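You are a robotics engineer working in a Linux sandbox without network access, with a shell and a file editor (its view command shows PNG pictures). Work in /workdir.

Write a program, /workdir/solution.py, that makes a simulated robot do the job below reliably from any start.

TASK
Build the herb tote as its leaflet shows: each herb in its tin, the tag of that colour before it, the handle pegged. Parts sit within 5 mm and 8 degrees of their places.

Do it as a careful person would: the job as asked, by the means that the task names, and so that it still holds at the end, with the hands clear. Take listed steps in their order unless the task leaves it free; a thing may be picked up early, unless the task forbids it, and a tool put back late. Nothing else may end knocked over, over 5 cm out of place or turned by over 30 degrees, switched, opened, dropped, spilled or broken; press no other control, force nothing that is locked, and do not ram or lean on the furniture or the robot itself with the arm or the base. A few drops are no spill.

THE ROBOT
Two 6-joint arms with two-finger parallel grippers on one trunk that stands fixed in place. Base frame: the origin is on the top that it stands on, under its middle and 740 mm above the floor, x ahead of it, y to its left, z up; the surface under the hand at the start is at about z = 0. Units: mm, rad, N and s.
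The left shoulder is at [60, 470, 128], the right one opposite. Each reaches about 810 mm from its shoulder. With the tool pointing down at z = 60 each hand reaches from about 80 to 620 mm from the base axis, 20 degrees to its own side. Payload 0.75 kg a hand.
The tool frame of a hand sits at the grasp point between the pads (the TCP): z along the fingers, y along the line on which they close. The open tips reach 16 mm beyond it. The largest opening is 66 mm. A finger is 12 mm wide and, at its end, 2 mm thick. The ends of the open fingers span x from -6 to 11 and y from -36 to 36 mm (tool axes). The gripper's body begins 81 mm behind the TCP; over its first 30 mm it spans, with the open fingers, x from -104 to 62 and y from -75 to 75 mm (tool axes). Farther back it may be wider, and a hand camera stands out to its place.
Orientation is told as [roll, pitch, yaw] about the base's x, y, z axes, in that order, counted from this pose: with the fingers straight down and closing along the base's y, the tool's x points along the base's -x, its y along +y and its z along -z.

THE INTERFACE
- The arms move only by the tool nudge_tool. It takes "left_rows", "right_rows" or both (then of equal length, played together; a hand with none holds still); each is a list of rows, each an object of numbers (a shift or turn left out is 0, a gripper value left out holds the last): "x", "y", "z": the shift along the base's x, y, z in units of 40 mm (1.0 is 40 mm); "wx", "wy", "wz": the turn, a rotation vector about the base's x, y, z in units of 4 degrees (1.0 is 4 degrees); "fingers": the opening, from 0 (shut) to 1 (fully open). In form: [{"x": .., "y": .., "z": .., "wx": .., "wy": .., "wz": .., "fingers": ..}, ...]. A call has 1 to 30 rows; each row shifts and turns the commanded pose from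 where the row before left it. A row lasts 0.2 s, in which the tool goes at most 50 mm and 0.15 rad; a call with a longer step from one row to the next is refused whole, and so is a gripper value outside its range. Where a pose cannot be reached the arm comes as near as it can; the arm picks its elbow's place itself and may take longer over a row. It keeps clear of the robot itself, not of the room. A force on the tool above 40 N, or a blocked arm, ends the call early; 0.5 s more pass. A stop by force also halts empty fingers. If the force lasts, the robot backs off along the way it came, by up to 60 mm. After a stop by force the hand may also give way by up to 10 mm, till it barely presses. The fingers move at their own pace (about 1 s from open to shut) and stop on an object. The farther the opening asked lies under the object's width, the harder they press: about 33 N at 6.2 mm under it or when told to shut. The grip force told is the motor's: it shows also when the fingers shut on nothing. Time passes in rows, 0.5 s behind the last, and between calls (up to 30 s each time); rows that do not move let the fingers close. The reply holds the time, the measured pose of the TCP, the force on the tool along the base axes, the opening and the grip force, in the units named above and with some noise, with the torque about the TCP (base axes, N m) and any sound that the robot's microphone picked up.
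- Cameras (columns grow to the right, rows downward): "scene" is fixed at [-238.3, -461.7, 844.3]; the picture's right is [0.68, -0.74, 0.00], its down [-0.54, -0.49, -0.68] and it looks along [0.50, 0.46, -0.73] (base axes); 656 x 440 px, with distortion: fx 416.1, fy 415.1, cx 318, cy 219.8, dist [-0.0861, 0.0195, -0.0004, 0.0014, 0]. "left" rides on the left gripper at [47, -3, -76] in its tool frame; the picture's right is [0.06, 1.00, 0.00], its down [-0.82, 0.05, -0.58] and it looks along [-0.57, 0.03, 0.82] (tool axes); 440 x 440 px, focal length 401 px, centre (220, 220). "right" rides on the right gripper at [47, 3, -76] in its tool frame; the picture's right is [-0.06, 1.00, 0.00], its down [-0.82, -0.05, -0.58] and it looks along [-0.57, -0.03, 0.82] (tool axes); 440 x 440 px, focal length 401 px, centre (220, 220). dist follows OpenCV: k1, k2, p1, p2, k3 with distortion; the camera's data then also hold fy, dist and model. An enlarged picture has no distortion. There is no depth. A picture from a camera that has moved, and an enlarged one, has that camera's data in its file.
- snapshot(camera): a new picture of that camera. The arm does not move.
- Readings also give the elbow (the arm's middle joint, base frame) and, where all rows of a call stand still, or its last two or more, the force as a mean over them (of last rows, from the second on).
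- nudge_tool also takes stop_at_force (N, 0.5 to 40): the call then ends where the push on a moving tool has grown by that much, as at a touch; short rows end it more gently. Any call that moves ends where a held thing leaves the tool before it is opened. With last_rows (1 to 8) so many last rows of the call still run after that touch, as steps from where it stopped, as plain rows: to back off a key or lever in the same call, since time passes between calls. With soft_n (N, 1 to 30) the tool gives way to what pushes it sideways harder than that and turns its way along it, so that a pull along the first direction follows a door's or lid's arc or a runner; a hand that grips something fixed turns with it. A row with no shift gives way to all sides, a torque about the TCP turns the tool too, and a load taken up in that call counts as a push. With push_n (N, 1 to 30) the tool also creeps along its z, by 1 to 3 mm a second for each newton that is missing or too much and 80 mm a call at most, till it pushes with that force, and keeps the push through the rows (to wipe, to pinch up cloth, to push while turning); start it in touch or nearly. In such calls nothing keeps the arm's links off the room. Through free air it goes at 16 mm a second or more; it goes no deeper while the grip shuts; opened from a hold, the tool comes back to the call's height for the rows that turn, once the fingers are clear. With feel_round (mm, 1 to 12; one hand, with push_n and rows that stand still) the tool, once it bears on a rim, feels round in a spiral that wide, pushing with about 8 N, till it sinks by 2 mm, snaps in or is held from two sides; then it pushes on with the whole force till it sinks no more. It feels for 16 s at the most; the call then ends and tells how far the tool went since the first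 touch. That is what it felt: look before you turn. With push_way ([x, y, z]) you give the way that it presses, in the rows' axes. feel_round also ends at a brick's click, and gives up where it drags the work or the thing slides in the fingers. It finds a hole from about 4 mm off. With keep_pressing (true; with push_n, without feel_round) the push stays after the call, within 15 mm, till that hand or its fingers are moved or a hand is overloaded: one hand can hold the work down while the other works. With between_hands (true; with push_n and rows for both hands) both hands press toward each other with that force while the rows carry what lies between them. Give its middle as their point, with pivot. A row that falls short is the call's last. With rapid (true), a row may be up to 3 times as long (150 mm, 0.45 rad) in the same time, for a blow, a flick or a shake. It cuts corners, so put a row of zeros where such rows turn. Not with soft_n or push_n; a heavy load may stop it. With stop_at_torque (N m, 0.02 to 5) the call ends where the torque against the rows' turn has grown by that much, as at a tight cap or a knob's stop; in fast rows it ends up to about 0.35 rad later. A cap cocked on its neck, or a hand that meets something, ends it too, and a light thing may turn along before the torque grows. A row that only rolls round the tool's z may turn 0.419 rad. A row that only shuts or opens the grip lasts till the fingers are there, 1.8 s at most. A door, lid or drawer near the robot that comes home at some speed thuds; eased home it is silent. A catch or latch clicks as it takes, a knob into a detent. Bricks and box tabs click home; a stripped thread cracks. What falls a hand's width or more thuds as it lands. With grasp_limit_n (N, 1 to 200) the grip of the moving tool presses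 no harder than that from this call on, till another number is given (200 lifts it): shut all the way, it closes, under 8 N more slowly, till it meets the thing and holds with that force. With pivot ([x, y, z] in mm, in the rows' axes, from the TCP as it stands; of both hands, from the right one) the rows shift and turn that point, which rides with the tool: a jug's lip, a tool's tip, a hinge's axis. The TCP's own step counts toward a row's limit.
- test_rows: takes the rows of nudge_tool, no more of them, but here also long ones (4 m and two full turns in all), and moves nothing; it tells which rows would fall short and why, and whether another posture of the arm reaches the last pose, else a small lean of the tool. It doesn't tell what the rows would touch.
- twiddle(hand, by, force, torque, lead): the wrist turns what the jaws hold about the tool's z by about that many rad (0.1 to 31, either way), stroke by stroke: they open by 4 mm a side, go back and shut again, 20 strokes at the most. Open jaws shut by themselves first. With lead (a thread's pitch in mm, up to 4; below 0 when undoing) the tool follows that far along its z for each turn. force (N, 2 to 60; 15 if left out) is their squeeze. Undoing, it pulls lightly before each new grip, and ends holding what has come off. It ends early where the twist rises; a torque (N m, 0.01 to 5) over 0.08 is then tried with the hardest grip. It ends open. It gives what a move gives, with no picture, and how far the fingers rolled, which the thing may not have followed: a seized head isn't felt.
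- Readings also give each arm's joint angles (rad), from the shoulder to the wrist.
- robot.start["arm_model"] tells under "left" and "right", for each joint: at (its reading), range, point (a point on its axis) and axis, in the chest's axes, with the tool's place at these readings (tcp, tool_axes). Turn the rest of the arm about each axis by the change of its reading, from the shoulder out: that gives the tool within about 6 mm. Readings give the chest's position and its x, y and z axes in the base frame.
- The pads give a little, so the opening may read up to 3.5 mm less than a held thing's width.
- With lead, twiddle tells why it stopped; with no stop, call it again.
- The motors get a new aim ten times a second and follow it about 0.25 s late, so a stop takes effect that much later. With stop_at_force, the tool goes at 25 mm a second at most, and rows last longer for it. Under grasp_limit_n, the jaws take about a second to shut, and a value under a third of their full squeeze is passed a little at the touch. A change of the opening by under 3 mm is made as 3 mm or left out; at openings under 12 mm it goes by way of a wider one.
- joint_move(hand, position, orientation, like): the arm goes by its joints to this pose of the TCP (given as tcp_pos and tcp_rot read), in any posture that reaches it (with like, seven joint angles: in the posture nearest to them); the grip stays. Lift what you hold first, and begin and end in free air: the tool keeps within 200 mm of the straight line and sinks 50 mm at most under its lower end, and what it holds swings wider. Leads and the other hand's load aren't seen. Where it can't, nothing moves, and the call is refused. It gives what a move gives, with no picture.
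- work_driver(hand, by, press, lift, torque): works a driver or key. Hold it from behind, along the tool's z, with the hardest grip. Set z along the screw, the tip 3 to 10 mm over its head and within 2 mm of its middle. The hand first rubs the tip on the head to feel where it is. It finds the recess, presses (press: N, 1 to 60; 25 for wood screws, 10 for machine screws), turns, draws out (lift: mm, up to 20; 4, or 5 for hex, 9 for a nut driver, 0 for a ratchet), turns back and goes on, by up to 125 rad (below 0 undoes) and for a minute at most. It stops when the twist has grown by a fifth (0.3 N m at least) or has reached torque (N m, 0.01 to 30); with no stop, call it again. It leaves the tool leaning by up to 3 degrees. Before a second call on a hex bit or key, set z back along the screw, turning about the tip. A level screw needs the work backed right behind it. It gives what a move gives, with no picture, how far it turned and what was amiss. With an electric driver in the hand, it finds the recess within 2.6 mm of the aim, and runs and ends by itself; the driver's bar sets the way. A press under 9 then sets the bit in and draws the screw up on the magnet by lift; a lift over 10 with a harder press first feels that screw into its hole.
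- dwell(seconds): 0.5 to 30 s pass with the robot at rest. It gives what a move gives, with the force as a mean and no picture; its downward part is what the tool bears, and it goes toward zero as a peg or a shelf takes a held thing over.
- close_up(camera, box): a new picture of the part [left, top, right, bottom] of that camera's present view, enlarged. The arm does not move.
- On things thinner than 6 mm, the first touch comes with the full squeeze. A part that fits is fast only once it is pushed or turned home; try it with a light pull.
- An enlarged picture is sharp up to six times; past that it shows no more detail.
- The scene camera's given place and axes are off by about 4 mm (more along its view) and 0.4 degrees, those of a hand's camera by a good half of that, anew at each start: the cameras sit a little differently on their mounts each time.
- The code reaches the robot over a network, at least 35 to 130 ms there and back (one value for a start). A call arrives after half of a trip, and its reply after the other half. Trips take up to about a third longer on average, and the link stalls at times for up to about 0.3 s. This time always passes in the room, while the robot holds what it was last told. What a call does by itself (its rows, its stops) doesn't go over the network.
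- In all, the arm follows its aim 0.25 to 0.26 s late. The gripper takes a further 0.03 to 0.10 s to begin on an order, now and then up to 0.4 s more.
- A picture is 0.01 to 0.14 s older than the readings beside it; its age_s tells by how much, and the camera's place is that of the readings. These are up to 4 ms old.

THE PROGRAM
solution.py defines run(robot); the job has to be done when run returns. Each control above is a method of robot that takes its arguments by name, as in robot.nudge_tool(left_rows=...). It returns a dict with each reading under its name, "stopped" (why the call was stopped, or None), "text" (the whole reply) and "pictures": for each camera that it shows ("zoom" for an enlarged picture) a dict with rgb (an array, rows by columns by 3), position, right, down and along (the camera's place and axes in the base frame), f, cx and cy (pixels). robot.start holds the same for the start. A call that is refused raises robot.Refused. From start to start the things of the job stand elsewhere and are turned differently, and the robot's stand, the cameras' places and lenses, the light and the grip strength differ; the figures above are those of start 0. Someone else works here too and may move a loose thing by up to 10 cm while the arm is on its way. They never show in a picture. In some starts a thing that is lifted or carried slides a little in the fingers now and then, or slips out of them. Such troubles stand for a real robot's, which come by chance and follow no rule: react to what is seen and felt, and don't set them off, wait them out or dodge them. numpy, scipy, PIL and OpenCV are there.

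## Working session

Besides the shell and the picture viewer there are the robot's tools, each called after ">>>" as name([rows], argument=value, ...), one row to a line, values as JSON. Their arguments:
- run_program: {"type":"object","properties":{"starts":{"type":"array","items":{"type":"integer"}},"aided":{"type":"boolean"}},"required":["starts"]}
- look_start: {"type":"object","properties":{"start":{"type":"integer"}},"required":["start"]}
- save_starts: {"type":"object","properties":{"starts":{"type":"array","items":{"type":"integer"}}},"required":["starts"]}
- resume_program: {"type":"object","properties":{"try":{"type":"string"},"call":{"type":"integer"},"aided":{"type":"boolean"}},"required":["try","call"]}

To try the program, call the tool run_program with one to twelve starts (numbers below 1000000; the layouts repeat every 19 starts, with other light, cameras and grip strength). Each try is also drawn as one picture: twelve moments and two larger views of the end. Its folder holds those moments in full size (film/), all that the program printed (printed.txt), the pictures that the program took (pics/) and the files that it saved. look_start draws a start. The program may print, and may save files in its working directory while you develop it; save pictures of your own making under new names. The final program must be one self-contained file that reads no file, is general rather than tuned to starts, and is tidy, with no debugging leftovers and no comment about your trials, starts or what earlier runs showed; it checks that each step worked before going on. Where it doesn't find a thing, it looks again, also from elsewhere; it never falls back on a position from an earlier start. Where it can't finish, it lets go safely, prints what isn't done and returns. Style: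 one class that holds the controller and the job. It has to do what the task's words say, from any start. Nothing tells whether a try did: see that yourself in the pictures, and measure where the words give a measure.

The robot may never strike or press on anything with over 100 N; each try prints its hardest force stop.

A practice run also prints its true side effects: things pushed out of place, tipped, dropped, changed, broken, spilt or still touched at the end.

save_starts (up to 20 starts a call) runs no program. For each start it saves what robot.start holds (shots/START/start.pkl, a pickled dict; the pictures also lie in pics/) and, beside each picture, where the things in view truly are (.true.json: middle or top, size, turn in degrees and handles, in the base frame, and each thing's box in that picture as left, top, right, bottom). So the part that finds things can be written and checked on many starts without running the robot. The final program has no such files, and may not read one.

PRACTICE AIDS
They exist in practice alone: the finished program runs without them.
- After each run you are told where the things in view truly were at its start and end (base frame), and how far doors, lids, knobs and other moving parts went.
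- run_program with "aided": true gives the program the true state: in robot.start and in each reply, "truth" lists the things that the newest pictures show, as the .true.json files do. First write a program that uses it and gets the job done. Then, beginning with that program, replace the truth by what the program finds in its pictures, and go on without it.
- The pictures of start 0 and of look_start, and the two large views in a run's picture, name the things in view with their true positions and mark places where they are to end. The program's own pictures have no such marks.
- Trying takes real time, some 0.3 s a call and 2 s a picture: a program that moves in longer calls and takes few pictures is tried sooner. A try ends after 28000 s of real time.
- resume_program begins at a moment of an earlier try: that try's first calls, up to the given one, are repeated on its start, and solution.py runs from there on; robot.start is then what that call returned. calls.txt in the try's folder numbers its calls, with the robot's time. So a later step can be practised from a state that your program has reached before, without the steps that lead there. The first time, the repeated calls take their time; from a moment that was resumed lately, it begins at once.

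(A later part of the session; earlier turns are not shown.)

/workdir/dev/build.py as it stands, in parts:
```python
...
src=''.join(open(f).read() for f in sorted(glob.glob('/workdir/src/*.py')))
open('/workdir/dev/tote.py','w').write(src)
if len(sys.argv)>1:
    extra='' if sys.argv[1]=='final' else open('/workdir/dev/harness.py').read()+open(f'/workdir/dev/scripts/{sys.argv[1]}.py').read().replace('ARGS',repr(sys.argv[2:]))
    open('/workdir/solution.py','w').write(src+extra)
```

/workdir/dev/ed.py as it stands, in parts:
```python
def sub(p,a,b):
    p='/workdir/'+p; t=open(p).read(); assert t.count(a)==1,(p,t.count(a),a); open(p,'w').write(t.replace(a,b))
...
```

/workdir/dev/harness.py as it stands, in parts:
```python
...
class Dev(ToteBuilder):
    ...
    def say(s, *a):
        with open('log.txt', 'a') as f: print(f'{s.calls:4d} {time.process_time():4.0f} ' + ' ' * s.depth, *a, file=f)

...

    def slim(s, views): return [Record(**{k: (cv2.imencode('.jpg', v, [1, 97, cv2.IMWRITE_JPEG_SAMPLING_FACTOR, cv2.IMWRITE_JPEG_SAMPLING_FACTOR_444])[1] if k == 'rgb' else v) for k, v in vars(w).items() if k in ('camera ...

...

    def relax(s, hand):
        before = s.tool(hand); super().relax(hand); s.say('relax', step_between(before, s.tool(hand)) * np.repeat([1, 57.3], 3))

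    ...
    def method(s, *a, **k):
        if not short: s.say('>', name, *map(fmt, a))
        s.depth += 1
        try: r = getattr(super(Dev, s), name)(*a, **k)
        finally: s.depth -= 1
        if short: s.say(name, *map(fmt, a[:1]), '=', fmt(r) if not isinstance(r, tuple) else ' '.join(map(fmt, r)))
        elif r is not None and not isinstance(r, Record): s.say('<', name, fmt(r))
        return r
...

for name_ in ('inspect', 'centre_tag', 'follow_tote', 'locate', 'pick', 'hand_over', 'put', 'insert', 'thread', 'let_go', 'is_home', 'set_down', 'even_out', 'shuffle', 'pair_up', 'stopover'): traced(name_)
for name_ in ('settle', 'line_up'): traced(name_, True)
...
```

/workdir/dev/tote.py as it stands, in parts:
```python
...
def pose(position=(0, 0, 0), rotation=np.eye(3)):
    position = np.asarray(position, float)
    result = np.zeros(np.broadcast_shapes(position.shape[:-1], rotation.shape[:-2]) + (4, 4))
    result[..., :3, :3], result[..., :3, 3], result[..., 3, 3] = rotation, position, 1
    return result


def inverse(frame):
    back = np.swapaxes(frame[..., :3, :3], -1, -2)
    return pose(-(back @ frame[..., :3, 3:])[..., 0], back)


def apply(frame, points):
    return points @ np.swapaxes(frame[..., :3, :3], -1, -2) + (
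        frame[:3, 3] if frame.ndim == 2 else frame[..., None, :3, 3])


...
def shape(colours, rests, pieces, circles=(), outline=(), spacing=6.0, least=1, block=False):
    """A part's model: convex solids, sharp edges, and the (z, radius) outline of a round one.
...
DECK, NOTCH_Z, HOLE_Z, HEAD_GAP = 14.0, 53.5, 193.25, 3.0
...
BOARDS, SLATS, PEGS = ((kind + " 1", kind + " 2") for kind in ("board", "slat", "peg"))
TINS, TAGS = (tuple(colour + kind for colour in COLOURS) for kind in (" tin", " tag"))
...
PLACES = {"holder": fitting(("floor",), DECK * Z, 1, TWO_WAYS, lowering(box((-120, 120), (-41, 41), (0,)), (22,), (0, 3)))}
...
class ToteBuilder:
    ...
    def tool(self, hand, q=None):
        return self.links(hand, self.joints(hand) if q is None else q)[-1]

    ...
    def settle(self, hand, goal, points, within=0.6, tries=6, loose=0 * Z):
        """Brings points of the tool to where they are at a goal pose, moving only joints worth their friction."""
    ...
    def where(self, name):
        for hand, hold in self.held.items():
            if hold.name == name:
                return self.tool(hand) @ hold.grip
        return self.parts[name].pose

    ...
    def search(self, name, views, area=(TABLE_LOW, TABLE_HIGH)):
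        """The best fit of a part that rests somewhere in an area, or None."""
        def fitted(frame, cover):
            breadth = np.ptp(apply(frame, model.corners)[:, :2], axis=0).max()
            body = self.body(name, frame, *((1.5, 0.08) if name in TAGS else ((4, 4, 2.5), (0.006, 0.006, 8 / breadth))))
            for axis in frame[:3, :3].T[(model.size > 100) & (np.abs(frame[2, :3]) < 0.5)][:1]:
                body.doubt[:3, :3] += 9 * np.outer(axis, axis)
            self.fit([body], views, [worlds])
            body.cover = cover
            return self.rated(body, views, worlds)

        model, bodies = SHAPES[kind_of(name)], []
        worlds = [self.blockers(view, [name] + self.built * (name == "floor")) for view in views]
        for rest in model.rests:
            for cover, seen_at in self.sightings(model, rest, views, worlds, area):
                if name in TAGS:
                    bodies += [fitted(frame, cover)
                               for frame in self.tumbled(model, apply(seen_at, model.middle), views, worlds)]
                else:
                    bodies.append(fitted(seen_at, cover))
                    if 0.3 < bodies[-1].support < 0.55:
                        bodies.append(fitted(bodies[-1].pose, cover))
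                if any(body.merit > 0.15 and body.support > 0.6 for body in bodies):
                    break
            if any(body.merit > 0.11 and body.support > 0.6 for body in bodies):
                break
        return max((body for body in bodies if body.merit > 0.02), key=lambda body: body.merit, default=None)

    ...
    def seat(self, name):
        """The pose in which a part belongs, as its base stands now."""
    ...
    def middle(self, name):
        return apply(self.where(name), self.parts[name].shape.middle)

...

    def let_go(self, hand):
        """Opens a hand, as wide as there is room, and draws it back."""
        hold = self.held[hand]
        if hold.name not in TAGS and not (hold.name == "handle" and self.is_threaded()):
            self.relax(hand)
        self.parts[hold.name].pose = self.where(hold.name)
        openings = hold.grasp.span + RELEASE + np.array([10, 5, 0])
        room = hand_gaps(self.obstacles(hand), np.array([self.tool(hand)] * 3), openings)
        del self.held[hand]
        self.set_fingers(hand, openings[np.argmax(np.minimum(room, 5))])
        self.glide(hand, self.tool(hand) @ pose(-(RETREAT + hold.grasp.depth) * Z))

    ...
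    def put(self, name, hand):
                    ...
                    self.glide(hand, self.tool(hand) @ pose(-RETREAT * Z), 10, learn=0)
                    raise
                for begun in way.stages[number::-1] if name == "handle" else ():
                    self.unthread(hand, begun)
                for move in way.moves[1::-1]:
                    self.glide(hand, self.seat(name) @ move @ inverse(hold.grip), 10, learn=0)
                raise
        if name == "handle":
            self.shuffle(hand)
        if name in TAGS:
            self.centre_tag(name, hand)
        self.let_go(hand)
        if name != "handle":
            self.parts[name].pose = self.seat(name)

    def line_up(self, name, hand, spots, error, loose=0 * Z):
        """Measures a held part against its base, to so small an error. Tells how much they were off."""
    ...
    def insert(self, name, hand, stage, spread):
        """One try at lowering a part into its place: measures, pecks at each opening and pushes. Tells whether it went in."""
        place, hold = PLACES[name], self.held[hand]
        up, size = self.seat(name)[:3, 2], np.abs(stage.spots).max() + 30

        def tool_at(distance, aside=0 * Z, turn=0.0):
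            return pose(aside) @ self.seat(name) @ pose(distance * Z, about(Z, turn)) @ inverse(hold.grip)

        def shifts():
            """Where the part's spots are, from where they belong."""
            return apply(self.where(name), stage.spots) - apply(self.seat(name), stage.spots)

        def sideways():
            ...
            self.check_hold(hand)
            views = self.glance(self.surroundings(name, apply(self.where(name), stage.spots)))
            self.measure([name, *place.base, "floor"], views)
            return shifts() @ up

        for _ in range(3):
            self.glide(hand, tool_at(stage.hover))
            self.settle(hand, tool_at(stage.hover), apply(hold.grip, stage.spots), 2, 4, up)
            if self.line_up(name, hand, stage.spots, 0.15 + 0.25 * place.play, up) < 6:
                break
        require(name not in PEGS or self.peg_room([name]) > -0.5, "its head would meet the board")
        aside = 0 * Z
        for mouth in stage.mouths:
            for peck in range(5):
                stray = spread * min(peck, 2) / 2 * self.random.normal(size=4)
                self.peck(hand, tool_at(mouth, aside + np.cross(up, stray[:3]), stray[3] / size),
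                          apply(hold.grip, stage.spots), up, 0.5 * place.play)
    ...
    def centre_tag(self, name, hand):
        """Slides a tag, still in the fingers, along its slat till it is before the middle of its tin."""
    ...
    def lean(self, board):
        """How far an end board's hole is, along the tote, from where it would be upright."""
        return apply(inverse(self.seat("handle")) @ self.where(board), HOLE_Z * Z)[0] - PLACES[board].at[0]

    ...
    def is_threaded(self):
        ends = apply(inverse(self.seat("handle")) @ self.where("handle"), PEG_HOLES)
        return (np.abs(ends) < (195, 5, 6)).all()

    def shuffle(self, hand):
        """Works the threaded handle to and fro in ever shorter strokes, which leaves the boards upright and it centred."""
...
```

```bash
cd /workdir; cat > /tmp/e3.py <<'EOF'
import sys; sys.path.insert(0,'/workdir/dev')
from ed import *
H='src/60_handle.py'
method(H,'centre_tag','''
    def centre(self, name, hand, spots):
        """Slides a held part lengthwise to its place: a tag before its tin, a slat's notches over the boards."""
        for _ in range(4):
            self.line_up(name, hand, spots, 0.2 + 0.25 * PLACES[name].play, Z)
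            off = apply(inverse(self.seat(name)), self.middle(name))[0]
            if name in SLATS:
                off -= np.mean([self.lean(board) for board in BOARDS]) * NOTCH_Z / HOLE_Z
            if abs(off) < PLACES[name].play + 0.15:
                break
            goal = pose(-off * self.seat(name)[:3, 0]) @ self.tool(hand)
            self.settle(hand, goal, apply(self.held[hand].grip, spots), 0.55 * abs(off), 4, Z)
''')
sub(H,'''        if name in TAGS:
            self.centre_tag(name, hand)
        self.let_go(hand)
''','''        if name in SLATS + TAGS:
            self.centre(name, hand, way.stages[0].spots)
        self.let_go(hand, name not in ("handle", *SLATS, *TAGS))
''')
sub(H,'''    def let_go(self, hand):
        """Opens a hand, as wide as there is room, and draws it back."""
        hold = self.held[hand]
        if hold.name not in TAGS and not (hold.name == "handle" and self.is_threaded()):
            self.relax(hand)
''','''    def let_go(self, hand, strained=True):
        """Opens a hand, as wide as there is room, and draws it back."""
        hold = self.held[hand]
        if strained:
            self.relax(hand)
''')
sub(H,'''        self.shuffle(hand)
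        self.let_go(hand)
        for peg''','''        self.shuffle(hand)
        self.let_go(hand, False)
        for peg''')
sub(H,'''stage.spots, 0.15 + 0.25 * place.play, up) < 6:''','''stage.spots, (0.06 + 0.1 * place.play) / spread, up) < 6:''')
sub(H,'''        """One try at lowering a part into its place: measures, pecks at each opening and pushes. Tells whether it went in."""''','''        """One try at lowering a part into its place: measures, pecks at each opening and pushes.

        The wider the pecks spread, the closer it looks beforehand. Tells whether the part went in.
        """''')
sub('dev/harness.py',"'centre_tag'","'centre'")
sub('dev/harness.py',"    def relax(s, hand):","""    def let_go(s, hand, *a):
        n = s.held[hand].name
        if len(s.held) == 1: m = s.parts[n].shape.middle; s.say('release', n, apply(inverse(s.seat(n)) @ s.where(n), m) - m)
        super().let_go(hand, *a)

    def relax(s, hand):""")
sub('dev/harness.py',"'thread', 'let_go', ","'thread', ")
EOF
python3 /tmp/e3.py; python3 dev/build.py; awk 'length>120{c++} END{print c" lines over 120"}' dev/tote.py; cat src/30_camera.py src/35_survey.py
```

```text
48 lines over 120
    # ---------------------------------------------------------------- cameras

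    @staticmethod
    def given_pose(picture):
        axes = np.array([picture["right"], picture["down"], picture["along"]], float).T
        return pose(picture["position"], Rotation.from_matrix(axes).as_matrix())

    def place_view(self, view):
        """Works out where the camera truly was."""
        view.tool = view.given
        if view.camera in HANDS:
            view.tool = self.tool(view.camera, self.motors(view.camera, view.told[view.camera]) + self.offset[view.camera])
        view.pose = view.tool @ self.mount[view.camera]

    def look(self, camera, window=None):
        """A picture without distortion: all that the camera sees, or an enlarged window of it."""
        height, width = self.lens[camera]["rgb"].shape[:2]
        window = [0, 0, width, height] if window is None else [int(round(edge)) for edge in window]
        picture = self.call("close_up", camera=camera, box=window)["pictures"]["zoom"]
        if camera in HANDS:
            self.told[camera] = self.given_pose(picture) @ inverse(self.given_mount[camera])
            self.read[camera] = self.motors(camera, self.told[camera])
        return self.view_of(camera, picture)

    def view_of(self, camera, picture):
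        """A picture's lens, with the camera and the arms as they stand now."""
        view = Record(camera=camera, rgb=np.ascontiguousarray(picture["rgb"], np.uint8), focal=picture["f"],
                      size=np.array(picture["rgb"].shape[1::-1]), centre=np.array([picture["cx"], picture["cy"]]) - 0.5,
                      given=self.given_pose(picture), told=dict(self.told), width=dict(self.width))
        self.place_view(view)
        return view

    def look_at(self, camera, points, border=1.08):
        """An enlarged picture round some points, or None where the camera can't have them in view."""
        whole = self.view_of(camera, self.lens[camera])
        pixels, size = self.project(whole, points), whole.size
        if ((pixels > 0) & (pixels < size)).all(1).mean() < 0.1:
            return None
        low, high = np.clip(pixels.min(0), 0, size), np.clip(pixels.max(0), 0, size)
        half = size / 2 * np.clip(((high - low) / size).max() * border, 1 / 6, 1)
        middle = np.clip((low + high) / 2, half, size - half)
        return self.look(camera, np.r_[middle - half, middle + half])

    @staticmethod
    def project(view, points):
        local = (points - view.pose[:3, 3]) @ view.pose[:3, :3]
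        return local[..., :2] / np.maximum(local[..., 2:], 1.0) * view.focal + view.centre

    @staticmethod
    def rays(view, pixels):
        return np.c_[(pixels - view.centre) / view.focal, np.ones(len(pixels))] @ view.pose[:3, :3].T

    def aiming(self, hand, eyes, targets, rolls):
        """Joint angles that put the hand's camera at the eyes, facing the targets."""
        along = unit(np.asarray(targets, float) - eyes)
        outward = unit((eyes - SHOULDER[hand]) * [1, 1, 0])
        right = unit(np.cross(-outward - Z, along))
        axes = np.stack([right, np.cross(along, right), along], -1) @ about(Z, rolls)
        return self.solve(hand, pose(eyes, axes) @ inverse(self.mount[hand]))

    def vantages(self, hand, target, near, far, count=5000):
        """Free postures in which the hand's camera faces a spot."""
        ways = unit(self.random.normal(size=(count, 3)))
        ways[:, 2] = np.abs(ways[:, 2])
        eyes = target + ways * self.random.uniform(near, far, (count, 1))
        q = self.aiming(hand, eyes, target, self.random.uniform(-np.pi, np.pi, count))
        q = q[(self.leeway(hand, q) > 0.1) & (q[:, 4] > 0.55) & (np.abs(q[:, 0] + 0.3 * SIDE[hand]) < 1.6)][:160]
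        return q[self.clearance(hand, q, self.obstacles(hand), hand_balls(FULL_OPENING), 36) > 35] if len(q) else q

    # ---------------------------------------------------------------- first look and calibration

    def rest(self, hand):
        """Takes an empty hand out of the way."""
        if hand not in self.held and np.abs(self.joints(hand) - REST[hand]).max() > 0.1:
            self.travel(hand, REST[hand])

    def rise(self):
        """Brings both hands from their start to above all that may stand on the table."""
        for hand in HANDS:
            raised = self.joints(hand) + np.outer(np.arange(0.1, 0.7, 0.05), [0, -1, 0.1, 0, 0.4, 0])
            high = self.tool(hand, raised)[:, 2, 3] > 335
            self.follow(hand, [raised[high.argmax() if high.any() else -1]])
        self.room = list(UNSEEN)
        for hand in HANDS:
            self.rest(hand)

    def table_pictures(self, scatter=0.0):
        """Pictures of the whole table: from above by both hands, and by the fixed camera in enlarged windows."""
        views = []
        for hand in HANDS:
            world, balls = self.obstacles(hand), hand_balls(FULL_OPENING)
            spots = SURVEY * [1, SIDE[hand], 1, 1, SIDE[hand]] + scatter * self.random.uniform(-1, 1, SURVEY.shape)
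            for spot in spots:
                q = self.aiming(hand, spot[:3], np.r_[spot[3:], 0], np.radians(np.arange(-180, 180, 10)))
                q = q[(self.leeway(hand, q) > 0.03) & (self.clearance(hand, q, world, balls) > 15)]
                if len(q) and self.travel(hand, q[np.argmin(np.abs(q - self.joints(hand)) @ SWING)]):
                    views.append(self.look(hand))
            self.rest(hand)
        patch = box((-165, 165), (-125, 125), (0, 60))
        views += [self.look_at("scene", patch + (x, y, 0)) for x in (190, 520) for y in range(-400, 700, 250)]
        return [view for view in views if view]

    def leaflet_pictures(self):
        views = []
        for hand in HANDS:
            for q in self.leaflet_postures(hand, self.obstacles(hand), hand_balls(FULL_OPENING)):
                if self.travel(hand, q):
                    views.append(self.look(hand, (45, 45, 395, 395)))
            self.rest(hand)
        return views + [view for view in [self.look_at("scene", LEAFLET_ZONE + box((-80, 80), (-260, 300), (-130, 130)))] if view]

    def leaflet_postures(self, hand, world, balls, count=10):
        """Postures, as unlike as can be, in which the hand's camera faces the leaflet."""
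        eyes = self.random.uniform((100, -450, 280), (560, 500, 620), (9000, 3))
        away = np.linalg.norm(eyes - LEAFLET_ZONE, axis=1)
        eyes = eyes[(away > 330) & (away < 560) & (unit(eyes - LEAFLET_ZONE) @ LEAFLET_FACING > 0.68)]
        q = self.aiming(hand, eyes, LEAFLET_ZONE, self.random.uniform(-np.pi, np.pi, len(eyes)))
        q = q[(self.leeway(hand, q) > 0.08) & (q[:, 4] > 0.6) & (np.abs(q[:, 2] - 1.55) < 0.8)][:500]
        q = q[self.clearance(hand, q, world, balls) > 20]
        chosen = [q[0]]
        while len(chosen) <= count:
            distance = np.linalg.norm((q[:, None] - chosen) * [1.5, 1.5, 1.2, 1, 1.2, 0.6], axis=-1)
            chosen.append(q[distance.min(1).argmax()])
        chosen, tour = chosen[1:], [self.joints(hand)]
        while chosen:
            tour.append(chosen.pop(np.argmin(np.abs(chosen - tour[-1]) @ SWING)))
        return tour[1:]

    def leaflet_matches(self, views):
        """Spots of the leaflet's print that show in two pictures: both pictures' numbers, both pixels."""
        sift, matcher, rows = cv2.SIFT_create(900), cv2.BFMatcher(), []
        found = [sift.detectAndCompute(cv2.cvtColor(view.rgb, cv2.COLOR_RGB2GRAY), None) for view in views]
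        for a, b in itertools.combinations([k for k, (spots, _) in enumerate(found) if len(spots) > 30], 2):
            pixels = np.array([found[a][0][best.queryIdx].pt + found[b][0][best.trainIdx].pt
                               for best, second in matcher.knnMatch(found[a][1], found[b][1], k=2)
                               if best.distance < 0.75 * second.distance])
            if len(pixels) >= 25:
                agree = np.flatnonzero(cv2.findHomography(pixels[:, :2], pixels[:, 2:], cv2.RANSAC, 1.2)[1])
                if len(agree) >= 20:
                    rows += [np.r_[a, b, pair - 0.25] for pair in pixels[self.random.permutation(agree)[:25]]]
        return np.array(rows).reshape(-1, 6)

    def calibrate(self, views):
        """Finds the joints' offsets, the cameras' mounts and the leaflet, from pictures of its flat print."""
        matches = self.leaflet_matches(views)
        if len(matches) < 500:
            return False
        first, second = matches[:, :2].T.astype(int)
        focal, centre = np.array([[view.focal] for view in views]), np.array([view.centre for view in views])
        sights = np.c_[(matches[:, 2:4] - centre[first]) / focal[first], np.ones(len(first))]
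        on_hand = np.repeat([4.0, 0.004], 3)
        spread = np.r_[np.full(12, 0.03), on_hand, on_hand, 1.7 * on_hand, 200, 0.5, 0.5,
                       np.full(6, 5.0), np.full(3 * len(views), 0.002)]

        def misses(scaled):
            values = scaled * spread
            self.offset = dict(zip(HANDS, values[:12].reshape(2, 6)))
            self.shift = dict(zip(HANDS, values[33:39].reshape(2, 3)))
            for camera, step in zip(HANDS + ("scene",), values[12:30].reshape(3, 6)):
                self.mount[camera] = moved(self.given_mount[camera], step)
            for view in views:
                self.place_view(view)
            frames = np.array([view.pose for view in views])
            eyes, axes = frames[:, :3, 3], spin(values[39:].reshape(-1, 3)) @ frames[:, :3, :3]
            facing = spin(np.r_[0, values[31:33]]) @ LEAFLET_FACING
            rays = np.einsum("nij,nj->ni", axes[first], sights)
            depth = ((LEAFLET_ZONE - eyes[first]) @ facing + values[30]) / (rays @ facing)
            spots = eyes[first] + rays * depth[:, None]
            local = np.einsum("nji,nj->ni", axes[second], spots - eyes[second])
            pixels = local[:, :2] / local[:, 2:] * focal[second] + centre[second]
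            return np.r_[(pixels - matches[:, 4:]).ravel() / 0.8, scaled], spots, facing

        scaled = np.zeros(len(spread))
        for turn in range(7):
            miss = misses(scaled)[0]
            slope = np.array([misses(scaled + 1e-4 * along)[0] - miss for along in np.eye(len(scaled))]) / 1e-4
            slope[33:39, :2 * len(matches)] *= turn > 2
            weight = np.where(np.arange(len(miss)) < 2 * len(matches), 1 / (1 + (turn > 1) * miss ** 2 / 4), 1)
            scaled = scaled - np.linalg.solve((slope * weight) @ slope.T, slope @ (weight * miss))
        miss, spots, facing = misses(scaled)
        across = unit(np.cross(Z, facing))
        up = np.cross(facing, across)
        foot = spots.mean(0) - up * spots[:, 2].mean() / up[2]
        foot += across * np.percentile((spots - foot) @ across, (0.3, 99.7)).mean()
        sheet = foot + box((-222, 222), (0, 303), (2,)) @ np.array([across, up, facing])
        self.leaflet = convex(np.vstack([sheet, sheet[1::2] * [1, 1, 0] - 60 * facing * [1, 1, 0]]))
        self.wall = convex(box((sheet[1::2, 0].mean() + 50, 1000), (-1200, 1200), (0, 1200)))
        for hand in HANDS:
            change = self.motors(hand, self.told[hand]) - self.read[hand]
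            self.read[hand], self.aim[hand] = self.read[hand] + change, self.aim[hand] + change
        return np.median(np.abs(miss)) < 1

    def level(self, views):
        """Shifts each arm and the fixed camera so that all see the tote's floor at one place, flat on the table."""
        floor = self.parts["floor"]
        across = unit(floor.pose[:3, 1] * [1, 1, 0]) * np.sign(floor.pose[:2, 1] @ floor.pose[:2, 3])
        floor.pose = pose(floor.pose[:3, 3] * [1, 1, 0], np.c_[np.cross(across, Z), across, Z])
        for camera in self.mount:
            own, body = [view for view in views if view.camera == camera], self.body("floor", floor.pose, 2.5, 0.005)
            self.fit([body], own)
            if body.support > 0.45 and body.seen > 100:
                change = floor.pose[:3, 3] - body.pose[:3, 3]
                if camera in HANDS:
                    self.shoulder[camera] = self.shoulder[camera] + change
                else:
                    self.mount[camera] = pose(change @ own[0].given[:3, :3]) @ self.mount[camera]
        for view in views:
            self.place_view(view)
```

```bash
cd /workdir; cat src/40_fit.py src/47_fallen.py; python3 -m pyflakes dev/tote.py 2>&1 | head
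```

```text
    # ---------------------------------------------------------------- measuring parts by their edges

    def blockers(self, view, without=()):
        """All that may stand between a camera and what it looks at."""
        arms = [entry for hand in HANDS
                for entry in self.arm_solids(hand, self.motors(hand, view.told[hand]) + self.offset[hand],
                                             view.width[hand])]
        world = gather(arms + self.fixed_solids() + self.part_solids(without) + [("room", np.eye(4), self.leaflet)])
        world.planes[(world.planes @ np.r_[view.pose[:3, 3], 1]).max(1) < 12, :, 3] = 1e6
        return world

    def tones(self, view):
        """The picture as logarithms of brightness and of two colour ratios."""
        if not hasattr(view, "tones"):
            view.tones = cv2.transform(np.log(view.rgb * self.gain[view.camera] + np.float32(12)),
                                       np.array([[0.25, 0.5, 0.25], [1, -1, 0], [0, -1, 1]]))
        return view.tones

    @staticmethod
    def edges_of(model, frame, eye):
        """Points on a part's edges and outline as seen from an eye, and the edges' directions."""
        local = apply(inverse(frame), eye)
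        edges, (z, radius) = [model.edges], model.outline.T
        for side in (1, -1):
            angle = np.arctan2(local[1], local[0]) + side * np.arccos(np.minimum(radius / np.hypot(*local[:2]), 1))
            edges.append(np.c_[radius * np.cos(angle), radius * np.sin(angle), z, np.outer(np.ones(len(z)), Z)])
        edges = np.vstack(edges)
        return apply(frame, edges[:, :3]), edges[:, 3:] @ frame[:3, :3].T

    def edges_seen(self, model, frame, view, world):
        """The points on a part's edges that a view shows, with the directions along and across the edges."""
        eye = view.pose[:3, 3]
        points, along = self.edges_of(model, frame, eye)
        pixels, sight = self.project(view, points), points - eye
        across = np.cross(unit(sight), along)
        seen = np.flatnonzero(((pixels > 3) & (pixels < view.size - 4)).all(1)
                              & (np.linalg.norm(across, axis=1) > 0.15) & (sight @ view.pose[:3, 2] > 40))
        if len(seen):
            seen = seen[~hidden(model.bulk, apply(inverse(frame), eye), apply(inverse(frame), points[seen]),
                                1.2 if len(model.outline) else 0.3)]
            seen = seen[~hidden(world, eye, points[seen], 0.3)]
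        return points[seen], along[seen], unit(across[seen])

    def edge_marks(self, model, frame, view, world, reach):
        """For points on a part's edges: where across them, within reach, the picture changes, and how much."""
        points, along, across = self.edges_seen(model, frame, view, world)
        if len(points) < 4:
            return None
        sight = points - view.pose[:3, 3]
        grain = np.median(np.linalg.norm(sight, axis=1)) / view.focal
        step = max(reach / 24, 0.5 * grain)
        half = max(round(reach / step), 4) + 3
        offsets = np.arange(-half, half + 1) * step
        picture = cv2.GaussianBlur(self.tones(view), (0, 0), max(0.6, 0.8 * step / grain))
        spots = self.project(view, points[:, None, None] + offsets[:, None, None] * across[:, None, None]
                             + np.array([[-1.2], [0], [1.2]]) * along[:, None, None]).astype(np.float32)
        profile = cv2.remap(picture, spots.reshape(len(points), -1, 2), None, cv2.INTER_LINEAR,
                            borderMode=cv2.BORDER_REPLICATE).reshape(len(points), -1, 3, 3).mean(2)
        change = np.linalg.norm((profile[:, 4:] - profile[:, :-4]) * (1, 1.3, 1.3), axis=-1)
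        before, here, after = change[:, :-2], change[:, 1:-1], change[:, 2:]
        strength = np.where((here > before) & (here >= after), here ** 2 / (here ** 2 + 0.06 ** 2), 0)
        strength *= np.sqrt(here / (here + 0.15))
        places = offsets[3:-3] + step * (after - before) / np.maximum(2 * (2 * here - before - after), 1e-6)
        best = np.argsort(-strength, axis=1)[:, :6]
        return Record(points=points, across=across, grain=np.full(len(points), grain),
                      places=np.take_along_axis(places, best, 1), strength=np.take_along_axis(strength, best, 1),
                      turns=np.cross(sight, across) @ view.pose[:3, :2])

    @staticmethod
    def mark_fit(marks, shifts, blur):
        """How well each of an edge point's marks agrees with that point shifted across its edge."""
        width = np.hypot(blur, 0.8 * marks.grain)[:, None]
        return marks.strength * np.exp(-0.5 * ((marks.places - shifts[..., None]) / width) ** 2)

    def best_shift(self, marks, slopes, reach, caution):
        """Tries many poses, given in units of their doubt, for the one that meets the most edges."""
        chosen = self.random.permutation(len(slopes))[:500]
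        marks, slopes = chosen_rows(marks, chosen), slopes[chosen]
        grid = np.linspace(-1.5 * reach, 1.5 * reach, 121)
        tries = self.random.normal(size=(2000, slopes.shape[1])) * np.linspace(0, 1.3, 2000)[:, None]
        scale = np.sqrt((slopes ** 2).mean(0)) + 1e-6
        for blur in np.geomspace(max(reach / 7, 0.7), 0.7, 4):
            table = self.mark_fit(marks, grid[:, None], blur).max(-1)
            table[[0, -1]] = table.mean(0)
            cells = np.clip((tries @ slopes.T - grid[0]) / (grid[1] - grid[0]) + 0.5, 0, 120).astype(np.int16)
            score = table[cells, np.arange(len(slopes))].mean(1) - caution * (tries ** 2).sum(1)
            leaders = tries[np.argsort(-score)[:30]]
            shake = self.random.normal(size=(900, len(scale))) * np.minimum(0.45 * blur / scale, 0.5)
            tries = np.vstack([leaders, np.tile(leaders, (30, 1)) + shake])
        return leaders[0]

    def fit(self, bodies, views, worlds=None):
        """Fits the poses of parts to the edges in pictures, and notes how well these bear each one out.

        A body has a model, a pose, a name, and its doubt: a pivot and a 6 x 6 matrix of likely steps about it.
        """
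        worlds = worlds or [[self.blockers(view, [body.name]) for view in views] for body in bodies]
        count, views = 6 * len(bodies), [Record(**{**vars(view), "tones": self.tones(view)}) for view in views]
        starts, eyes = [body.pose for body in bodies], [view.pose for view in views]
        values, mixed = np.zeros(count + 2 * len(views)), len({view.camera for view in views}) > 1
        wobble = [np.hypot(AIM_DOUBT, mixed * 1.2 / np.linalg.norm(eye[:3, 3] - bodies[0].pivot)) for eye in eyes]
        for stage in range(3):
            found, searches = [], []
            for b, body in enumerate(bodies):
                turns = skew(apply(body.pose, body.model.corners) - body.pivot) @ body.doubt[3:]
                sweep = np.linalg.norm(body.doubt[:3]) + 0.7 * np.linalg.norm(turns, axis=(1, 2)).mean()
                reach = np.clip(1.5 * sweep, 4, 25) if stage == 0 else 4.0 - stage
                for v, view in enumerate(views):
                    marks = self.edge_marks(body.model, body.pose, view, worlds[b][v], reach)
                    if marks:
                        marks.slopes = np.zeros((len(marks.points), len(values)))
                        marks.slopes[:, 6 * b:6 * b + 6] = np.c_[
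                            marks.across, np.cross(marks.points - body.pivot, marks.across)] @ body.doubt
                        marks.slopes[:, count + 2 * v:count + 2 * v + 2] = -wobble[v] * marks.turns
                        marks.view, marks.body = np.full((2, len(marks.points)), [[v], [b]])
                        found.append(marks)
                body.support, body.seen = 0.0, 0
                searches.append((slice(6 * b, 6 * b + 6), reach, 0.003))
            if not found:
                return None
            marks, origin = joined(found), values * (stage > 0)
            aims = [(slice(k, k + 2), 4.0, 0.015) for k in range(count, len(values), 2) if mixed and len(views) < 15]
            for columns, reach, caution in aims * (len(bodies) > 1) + searches + aims if stage == 0 else ():
                own, values[columns] = chosen_rows(marks, marks.slopes[:, columns].any(1)), 0
                if len(own.points):
                    own.places = own.places - (own.slopes @ values)[:, None]
                    values[columns] = self.best_shift(own, own.slopes[:, columns], reach, caution + 1.5 / len(own.points))
            for blur in ((1.2, 0.9), (0.9, 0.7, 0.5, 0.5), (0.5, 0.4, 0.4))[stage]:
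                agreement = self.mark_fit(marks, marks.slopes @ (values - origin), blur)
                wanted = np.take_along_axis(marks.places, agreement.argmax(1)[:, None], 1)[:, 0]
                weighted = marks.slopes.T * agreement.max(1) / (0.7 ** 2 + (2 * marks.grain) ** 2)
                certainty = weighted @ marks.slopes + np.eye(len(values))
                values = np.linalg.solve(certainty, weighted @ (wanted + marks.slopes @ origin))
            for b, body in enumerate(bodies):
                body.pose = moved(pose(body.pivot), body.doubt @ values[6 * b:6 * b + 6]) @ pose(-body.pivot) @ starts[b]
            for v, view in enumerate(views):
                view.pose = eyes[v] @ pose(rotation=spin(np.r_[wobble[v] * values[count + 2 * v:][:2], 0]))
        agreement = self.mark_fit(marks, marks.slopes @ (values - origin), 0.5).max(1)
        for b, body in enumerate(bodies):
            if (marks.body == b).any():
                body.support, body.seen = agreement[marks.body == b].mean(), (marks.body == b).sum()
        return Record(marks=marks, views=views, agreement=agreement, covariance=np.linalg.inv(certainty))

    # ---------------------------------------------------------------- finding a part that has fallen

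    def presence(self, name, views):
        """For a grid above the table: how strongly pictures tell for a part's being at each spot, or against it.

        Its colour counts for little in front of a known thing of like colour.
        """
        colours = SHAPES[kind_of(name)].colours
        family = set(WOODS if set(WOODS).intersection(colours) else colours)
        unlike = [other for other, part in self.parts.items() if other == name or not family.intersection(part.shape.colours)]
        like = gather(self.part_solids(unlike) + [("room", np.eye(4), solid) for solid in self.room[len(OUTSKIRTS):]])
        size = tuple(((TABLE_HIGH - TABLE_LOW) / VOXEL).astype(int) + 1)
        sums = np.zeros((2, int(300 / VOXEL)) + size[::-1], np.float32)
        for view in views:
            spots, eye = self.spots_seen(view, 3, 0), view.pose[:3, 3]
            known, alike = (burial(world, eye, spots.reshape(-1, 3), -1.5).reshape(spots.shape[:2])
                            for world in (self.blockers(view, [name]), like))
            alike = (alike > 0) | ((spots[..., :2] < TABLE_LOW) | (spots[..., :2] > TABLE_HIGH)).any(-1)
            ground, alike = (cv2.resize(np.float32(picture), view.size, interpolation=cv2.INTER_NEAREST)
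                             for picture in (known * eye[2], alike))
            signs = np.where(self.shows(view, colours), 1 - 0.6 * alike, -1)
            for level in range(min(sums.shape[1], int(eye[2] / VOXEL) - 8)):
                corner = np.r_[TABLE_LOW, VOXEL * (level + 0.5)]
                clear = np.float32(ground < corner[2])
                sums[:, level] += [self.from_above(view, picture, corner, VOXEL, size) for picture in (signs * clear, clear)]
        return (sums[0] / (sums[1] + 2)).transpose(2, 1, 0)

    @staticmethod
    def filling(model, frames, presence):
        """How well a part fills out its presence at some poses."""
        def mean_at(points):
            spots = (apply(frames, points) - np.r_[TABLE_LOW, VOXEL / 2]) / VOXEL
            return map_coordinates(presence, np.moveaxis(spots, -1, 0), order=1, mode="nearest")

        halo = model.core + 14 * unit(np.random.default_rng(0).normal(size=model.core.shape))
        sunk = np.maximum(-apply(frames, model.corners)[..., 2].min(-1) - 1, 0)
        return (mean_at(model.core).mean(-1) - 0.3 * np.maximum(mean_at(halo[depth_in(model.solids, halo) < -5]), 0).mean(-1)
                - 0.03 * sunk - 4e-4 * apply(frames, model.middle[None])[..., 0, 2])

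    def hunches(self, model, presence):
        """A few unlike poses, each lying any way, at which a part fills out its presence."""
        spots = np.argwhere(presence > max(0.1, 0.4 * presence.max()))
        if len(spots) < 3:
            return []
        odds = presence[tuple(spots.T)].astype(float) ** 3
        ends = np.r_[TABLE_LOW, VOXEL / 2] + VOXEL * self.random.choice(spots, (4000, 12), p=odds / odds.sum())
        apart = np.linalg.norm(ends - ends[:, :1], axis=-1)
        first, second = ends[:, 0], ends[np.arange(4000), np.where(apart < model.size.max(), apart, 0).argmax(1)]
        along = unit(second - first + self.random.normal(size=(4000, 3)))
        across = unit(np.cross(along, self.random.normal(size=(4000, 3))))
        axes = np.roll(np.stack([along, across, np.cross(along, across)], -1), model.size.argmax(), -1)
        frames, steps = pose((first + second) / 2, axes), self.likely_steps(model)
        for shake in (2, 1.5, 1, 0.7, 0.4, 0):
            frames = frames[np.argsort(-self.filling(model, frames @ pose(-model.middle), presence))[:1500]]
            marks = frames[:, :3, 2:3] if len(model.outline) else frames[:, :3, :3] * model.size / model.size.max()
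            marks = np.c_[frames[:, :3, 3] / 15, (marks @ marks.transpose(0, 2, 1)).reshape(-1, 9) * 3]
            leaders = []
            while len(leaders) < 12 and len(frames):
                unlike = np.linalg.norm(marks - marks[0], axis=1) > 1
                leaders, frames, marks = leaders + [frames[0]], frames[unlike], marks[unlike]
            shaken = moved(np.eye(4), shake * steps * self.random.normal(size=(150, 6)) * np.linspace(0, 1, 150)[:, None])
            frames = (np.array(leaders)[:, None] @ shaken).reshape(-1, 4, 4)
        return np.array(leaders[:5]) @ pose(-model.middle)

    @staticmethod
    def likely_steps(model):
        """By how much a hunch may be off, along and about a part's own axes."""
        levers = np.sqrt(model.size @ model.size - model.size ** 2) / 2
        return np.r_[2.5 + 6 * (model.size > 200), np.minimum(5 / levers, 0.3)]

    def rummage(self, name, views):
        """The best fit of a part that may lie any way and on anything, or None."""
        model, presence, bodies = SHAPES[kind_of(name)], self.presence(name, views), []
        worlds = [self.blockers(view, [name]) for view in views]
        for number, frame in enumerate(self.hunches(model, presence)):
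            middle = apply(frame, model.middle)
            if name in TAGS:
                tries = [self.body(name, each, 1.5, 0.08) for each in self.tumbled(model, middle, views, worlds)[:6 * (number < 1)]]
            else:
                tries = [self.body(name, each, 0, 0) for each in self.likenesses(name, frame)[:8 if number < 3 else 2]]
                for body in tries:
                    body.doubt = np.kron(np.eye(2), body.pose[:3, :3]) * self.likely_steps(model)
            if name in TINS + HERBS:
                tries.append(self.body(name, pose(middle - model.middle), 8, 0.04))
            for body in tries:
                self.fit([body], views, [worlds])
                body.cover = max(self.filling(model, body.pose, presence), 0) + 0.25
                bodies.append(self.rated(body, views, worlds))
        return max(bodies, key=lambda body: body.merit, default=None)

    @staticmethod
    def likenesses(name, frame):
        """A pose, and those in which the part looks much the same from afar."""
        middle = SHAPES[kind_of(name)].middle
        eighths = {"slat": (0, 4, 1, 2, 3, 5, 6, 7), "handle": (0, 2, 1, 3), "holder": (4 * (frame[2, 2] < 0),)}
        return frame @ pose(middle, about(X, np.pi / 4 * np.array(eighths.get(kind_of(name), (0, 4))))) @ pose(-middle)
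python3.13: No module named pyflakes
```

```bash
cd /workdir; awk 'length>120{print FILENAME":"FNR": "$0}' src/*.py | sed 's/^src\///'; python3 - <<'EOF'
import ast,re,collections
t=open('/workdir/dev/tote.py').read(); tree=ast.parse(t)
words=collections.Counter(re.findall(r'\w+',t))
for n in ast.walk(tree):
    if isinstance(n,ast.FunctionDef) and words[n.name]<2: print('unused def',n.name)
    if isinstance(n,ast.Name) and isinstance(n.ctx,ast.Store) and words[n.id]<2: print('unused',n.id)
    if isinstance(n,ast.keyword) and n.arg and words[n.arg]<2: print('kw once',n.arg)
    if isinstance(n,ast.FunctionDef):
        loads={x.id for x in ast.walk(n) if isinstance(x,ast.Name) and isinstance(x.ctx,ast.Load)}
        st={x.id for x in ast.walk(n) if isinstance(x,ast.Name) and isinstance(x.ctx,ast.Store)}|{a.arg for a in n.args.args}
        if st-loads-{'_'}: print(n.name,st-loads-{'_'})
EOF
```

```text
15_parts.py:64:     cuts = [(76 + (top - 76) * height, radius * width) for height, width in ((0, 0.8), (0.4, 1), (0.6, 1), (0.85, 0.75), (1, 0.3))]
15_parts.py:106:     "rail": shape("brown", [(UPRIGHT, 0, 6)], [box((-125, 125), (-20, 20), (0, 7)), box((-125, 125), (-4, 4), (7, 33))]),
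15_parts.py:107:     "rack": shape("brown", [(UPRIGHT, 0, 6)], [box((-100, 100), (-56, 56), (0, 5))] + both(box((85, 100), (-56, 56), (5, 19)), X)),
15_parts.py:112:     SHAPES[colour + " tin"] = shape(shades, [(UPRIGHT, 0, 14), (np.pi / 2 * Y, 0, 30)], [drum(26.5, 0, 80)], [circle(26, 0), circle(26.3, 77.3), circle(25.3, 80)],
15_parts.py:115:                                     [box((-22, 22), (-TAG_THICKNESS, 0), (-19, 19)), box((-12, 12), (0, 13), (1.8, 4.8)),
18_grasps.py:8:     turns = about(axis, np.radians(np.arange(0, 360, 15 if round_one else 10))) @ np.c_[side, axis, np.cross(side, axis)]
18_grasps.py:67:     "slat": [pinch([(x, 0, 30)], Y, 8, bite, abs(x) / 20 + (11 - bite) / 2.2) for x in (-64, -8, 0, 8, 64) for bite in (4, 7, 11)]
18_grasps.py:69:             + [pinch([(x, 0, 4) for x in (-120, 0, 120)] + box((-166, -120, 120, 166), (0,), (27,)).tolist(), Y, 8, 7, 7)],
18_grasps.py:72:     "peg": [pinch([33 * Z], Y, 14, 6, round_one=True), pinch([34.5 * Z], Y, 14, 4, 1, True), pinch([26 * Z], Y, 14, 5, 1, True),
18_grasps.py:74:     "tag": [pinch([(0, -1.5, z) for z in (-12, 0, 12)], X, 44, 6), pinch([(0, -1.5, 13.5), (0, -1.5, -14)], Y, 3, 4.5, 1),
19_places.py:11:     return Record(spots=np.array(spots, float), mouths=mouths, end=end, hover=hover, back=back, start=start, board=board)
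19_places.py:49: PLACES = {"holder": fitting(("floor",), DECK * Z, 1, TWO_WAYS, lowering(box((-120, 120), (-41, 41), (0,)), (22,), (0, 3)))}
25_world.py:28:         placed += [(name, frame, solid) for name, frame in self.fallen.items() for solid in SHAPES[kind_of(name)].solids]
25_world.py:97:             q = np.vstack([self.solve(hand, shifted), q[15:] + self.random.normal(size=(15, 6)) * 45 / np.maximum(reach, 130)])
30_camera.py:12:             view.tool = self.tool(view.camera, self.motors(view.camera, view.told[view.camera]) + self.offset[view.camera])
35_survey.py:41:         return views + [view for view in [self.look_at("scene", LEAFLET_ZONE + box((-80, 80), (-260, 300), (-130, 130)))] if view]
40_fit.py:128:                     values[columns] = self.best_shift(own, own.slopes[:, columns], reach, caution + 1.5 / len(own.points))
40_fit.py:136:                 body.pose = moved(pose(body.pivot), body.doubt @ values[6 * b:6 * b + 6]) @ pose(-body.pivot) @ starts[b]
45_find.py:35:             np.add.at(sums, tuple(cells), np.c_[miss, np.ones(len(miss))] * np.exp(-0.5 * (miss[:, None] / leeway) ** 2))
45_find.py:46:             view.labels, least = np.full(tones.shape[:2], len(PALETTE), np.uint8), np.full(tones.shape[:2], 15, np.float32)
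45_find.py:56:         return np.isin(np.arange(256), [[*PALETTE, None].index(colour) for colour in colours]).astype(np.uint8)[self.labels(view)]
45_find.py:86:         low, high = np.maximum(area[0] - radius - 16, TABLE_LOW - 40), np.minimum(area[1] + radius + 16, TABLE_HIGH + 40)
45_find.py:88:         votes = cv2.morphologyEx(votes, cv2.MORPH_CLOSE, np.ones((int(np.ptp(corners, axis=0)[:2].min() / 24) * 2 + 1,) * 2))
45_find.py:156:                 step = np.linalg.solve(np.einsum("nk,ka,kb->nab", weight, slopes, slopes, optimize=True) + 0.1 * np.eye(3),
45_find.py:192:         """Gives a fitted body its merit: by its colour's cover, by its edges, and by how little it lies inside others."""
45_find.py:204:             body = self.body(name, frame, *((1.5, 0.08) if name in TAGS else ((4, 4, 2.5), (0.006, 0.006, 8 / breadth))))
47_fallen.py:11:         unlike = [other for other, part in self.parts.items() if other == name or not family.intersection(part.shape.colours)]
47_fallen.py:26:                 sums[:, level] += [self.from_above(view, picture, corner, VOXEL, size) for picture in (signs * clear, clear)]
47_fallen.py:38:         return (mean_at(model.core).mean(-1) - 0.3 * np.maximum(mean_at(halo[depth_in(model.solids, halo) < -5]), 0).mean(-1)
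47_fallen.py:62:             shaken = moved(np.eye(4), shake * steps * self.random.normal(size=(150, 6)) * np.linspace(0, 1, 150)[:, None])
47_fallen.py:79:                 tries = [self.body(name, each, 1.5, 0.08) for each in self.tumbled(model, middle, views, worlds)[:6 * (number < 1)]]
50_plan.py:27:         frames = pose(np.c_[self.random.uniform(*PARKING, (2500, 2)), np.zeros(2500)], about(Z, np.arange(2500)) @ turns)
50_plan.py:31:         room = gaps(world, dots, 0, 60.0) - 999 * ((dots[..., :2] < PARKING[0]) | (dots[..., :2] > PARKING[1])).any((1, 2))
50_plan.py:45:             costs.append([min(self.pickings(hand, name, chosen_rows(grasps, rows), seat)[0] + ends[rows]) for seat in seats])
50_plan.py:110:         poses = [(grasp.tool @ pose(-back * Z), grasp.span + RELEASE) for back in (0, 20, RETREAT)] + [(grasp.tool, grasp.width)]
50_plan.py:111:         world, least = gather([entry for each in poses for entry in hand_solids(*each)]), np.full(len(others.tool), 14.0)
50_plan.py:156:         """The cheapest chain of (hand, grasp) that takes a part from where it is to its goal, or one of infinite cost."""
55_track.py:36:         centre, near = (region.min(0) + region.max(0)) / 2, np.clip(1.15 * np.linalg.norm(np.ptp(region, axis=0)), 180, 400)
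55_track.py:148:         best = max(map(trial, self.drifts(names, start, (35, 35, 0.15), views)), key=lambda each: each.merit, default=None)
55_track.py:186:             doubtful = [body for body in bodies if body.name in ["floor"] + self.built and body.support < 0.56 < body.seen]
55_track.py:286:         """Takes a part for fallen. Till it is found, the arms keep clear of where it would be had it dropped straight."""
60_handle.py:42:             require(self.advance(hand, tool_at(0), tool_at(0)[:3, 2]) < 7 and self.settle(hand, tool_at(0), tips, 1.0, 3) < 4,
60_handle.py:143:         """Gets a part into a hand that can put it in its place, by way of the table if that is easier. Gives the hand."""
60_handle.py:236:                 if (shifts() @ up).mean() < mouth - 3.2 and self.advance(hand, tool_at(mouth - 5, sideways()), -up) < 2.5:
60_handle.py:300:             self.measure(["handle", *BOARDS, "floor"], self.glance(self.surroundings("handle", self.key_spots("handle"))))
60_handle.py:311:             ahead = (apply(self.where(name), stage.spots[0]) - apply(self.seat(name) @ stage.start, stage.spots[0])) @ back
60_handle.py:342:         """Works the threaded handle to and fro in ever shorter strokes, which leaves the boards upright and it centred."""
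70_job.py:47:             return names[1] in self.measure(names[1:] + ["floor"], views) and self.fits(name) and self.colour_fits(name, views)
unused def run
unused def __init__
votes {'total'}
body {'self'}
crowding {'self'}
plan {'group'}
kw once covariance
kw once flags
kw once endpoint
kw once keepdims
kw once grasp_limit_n
kw once borderType
kw once mode
kw once interpolation
kw once p
kw once borderValue
kw once optimize
```

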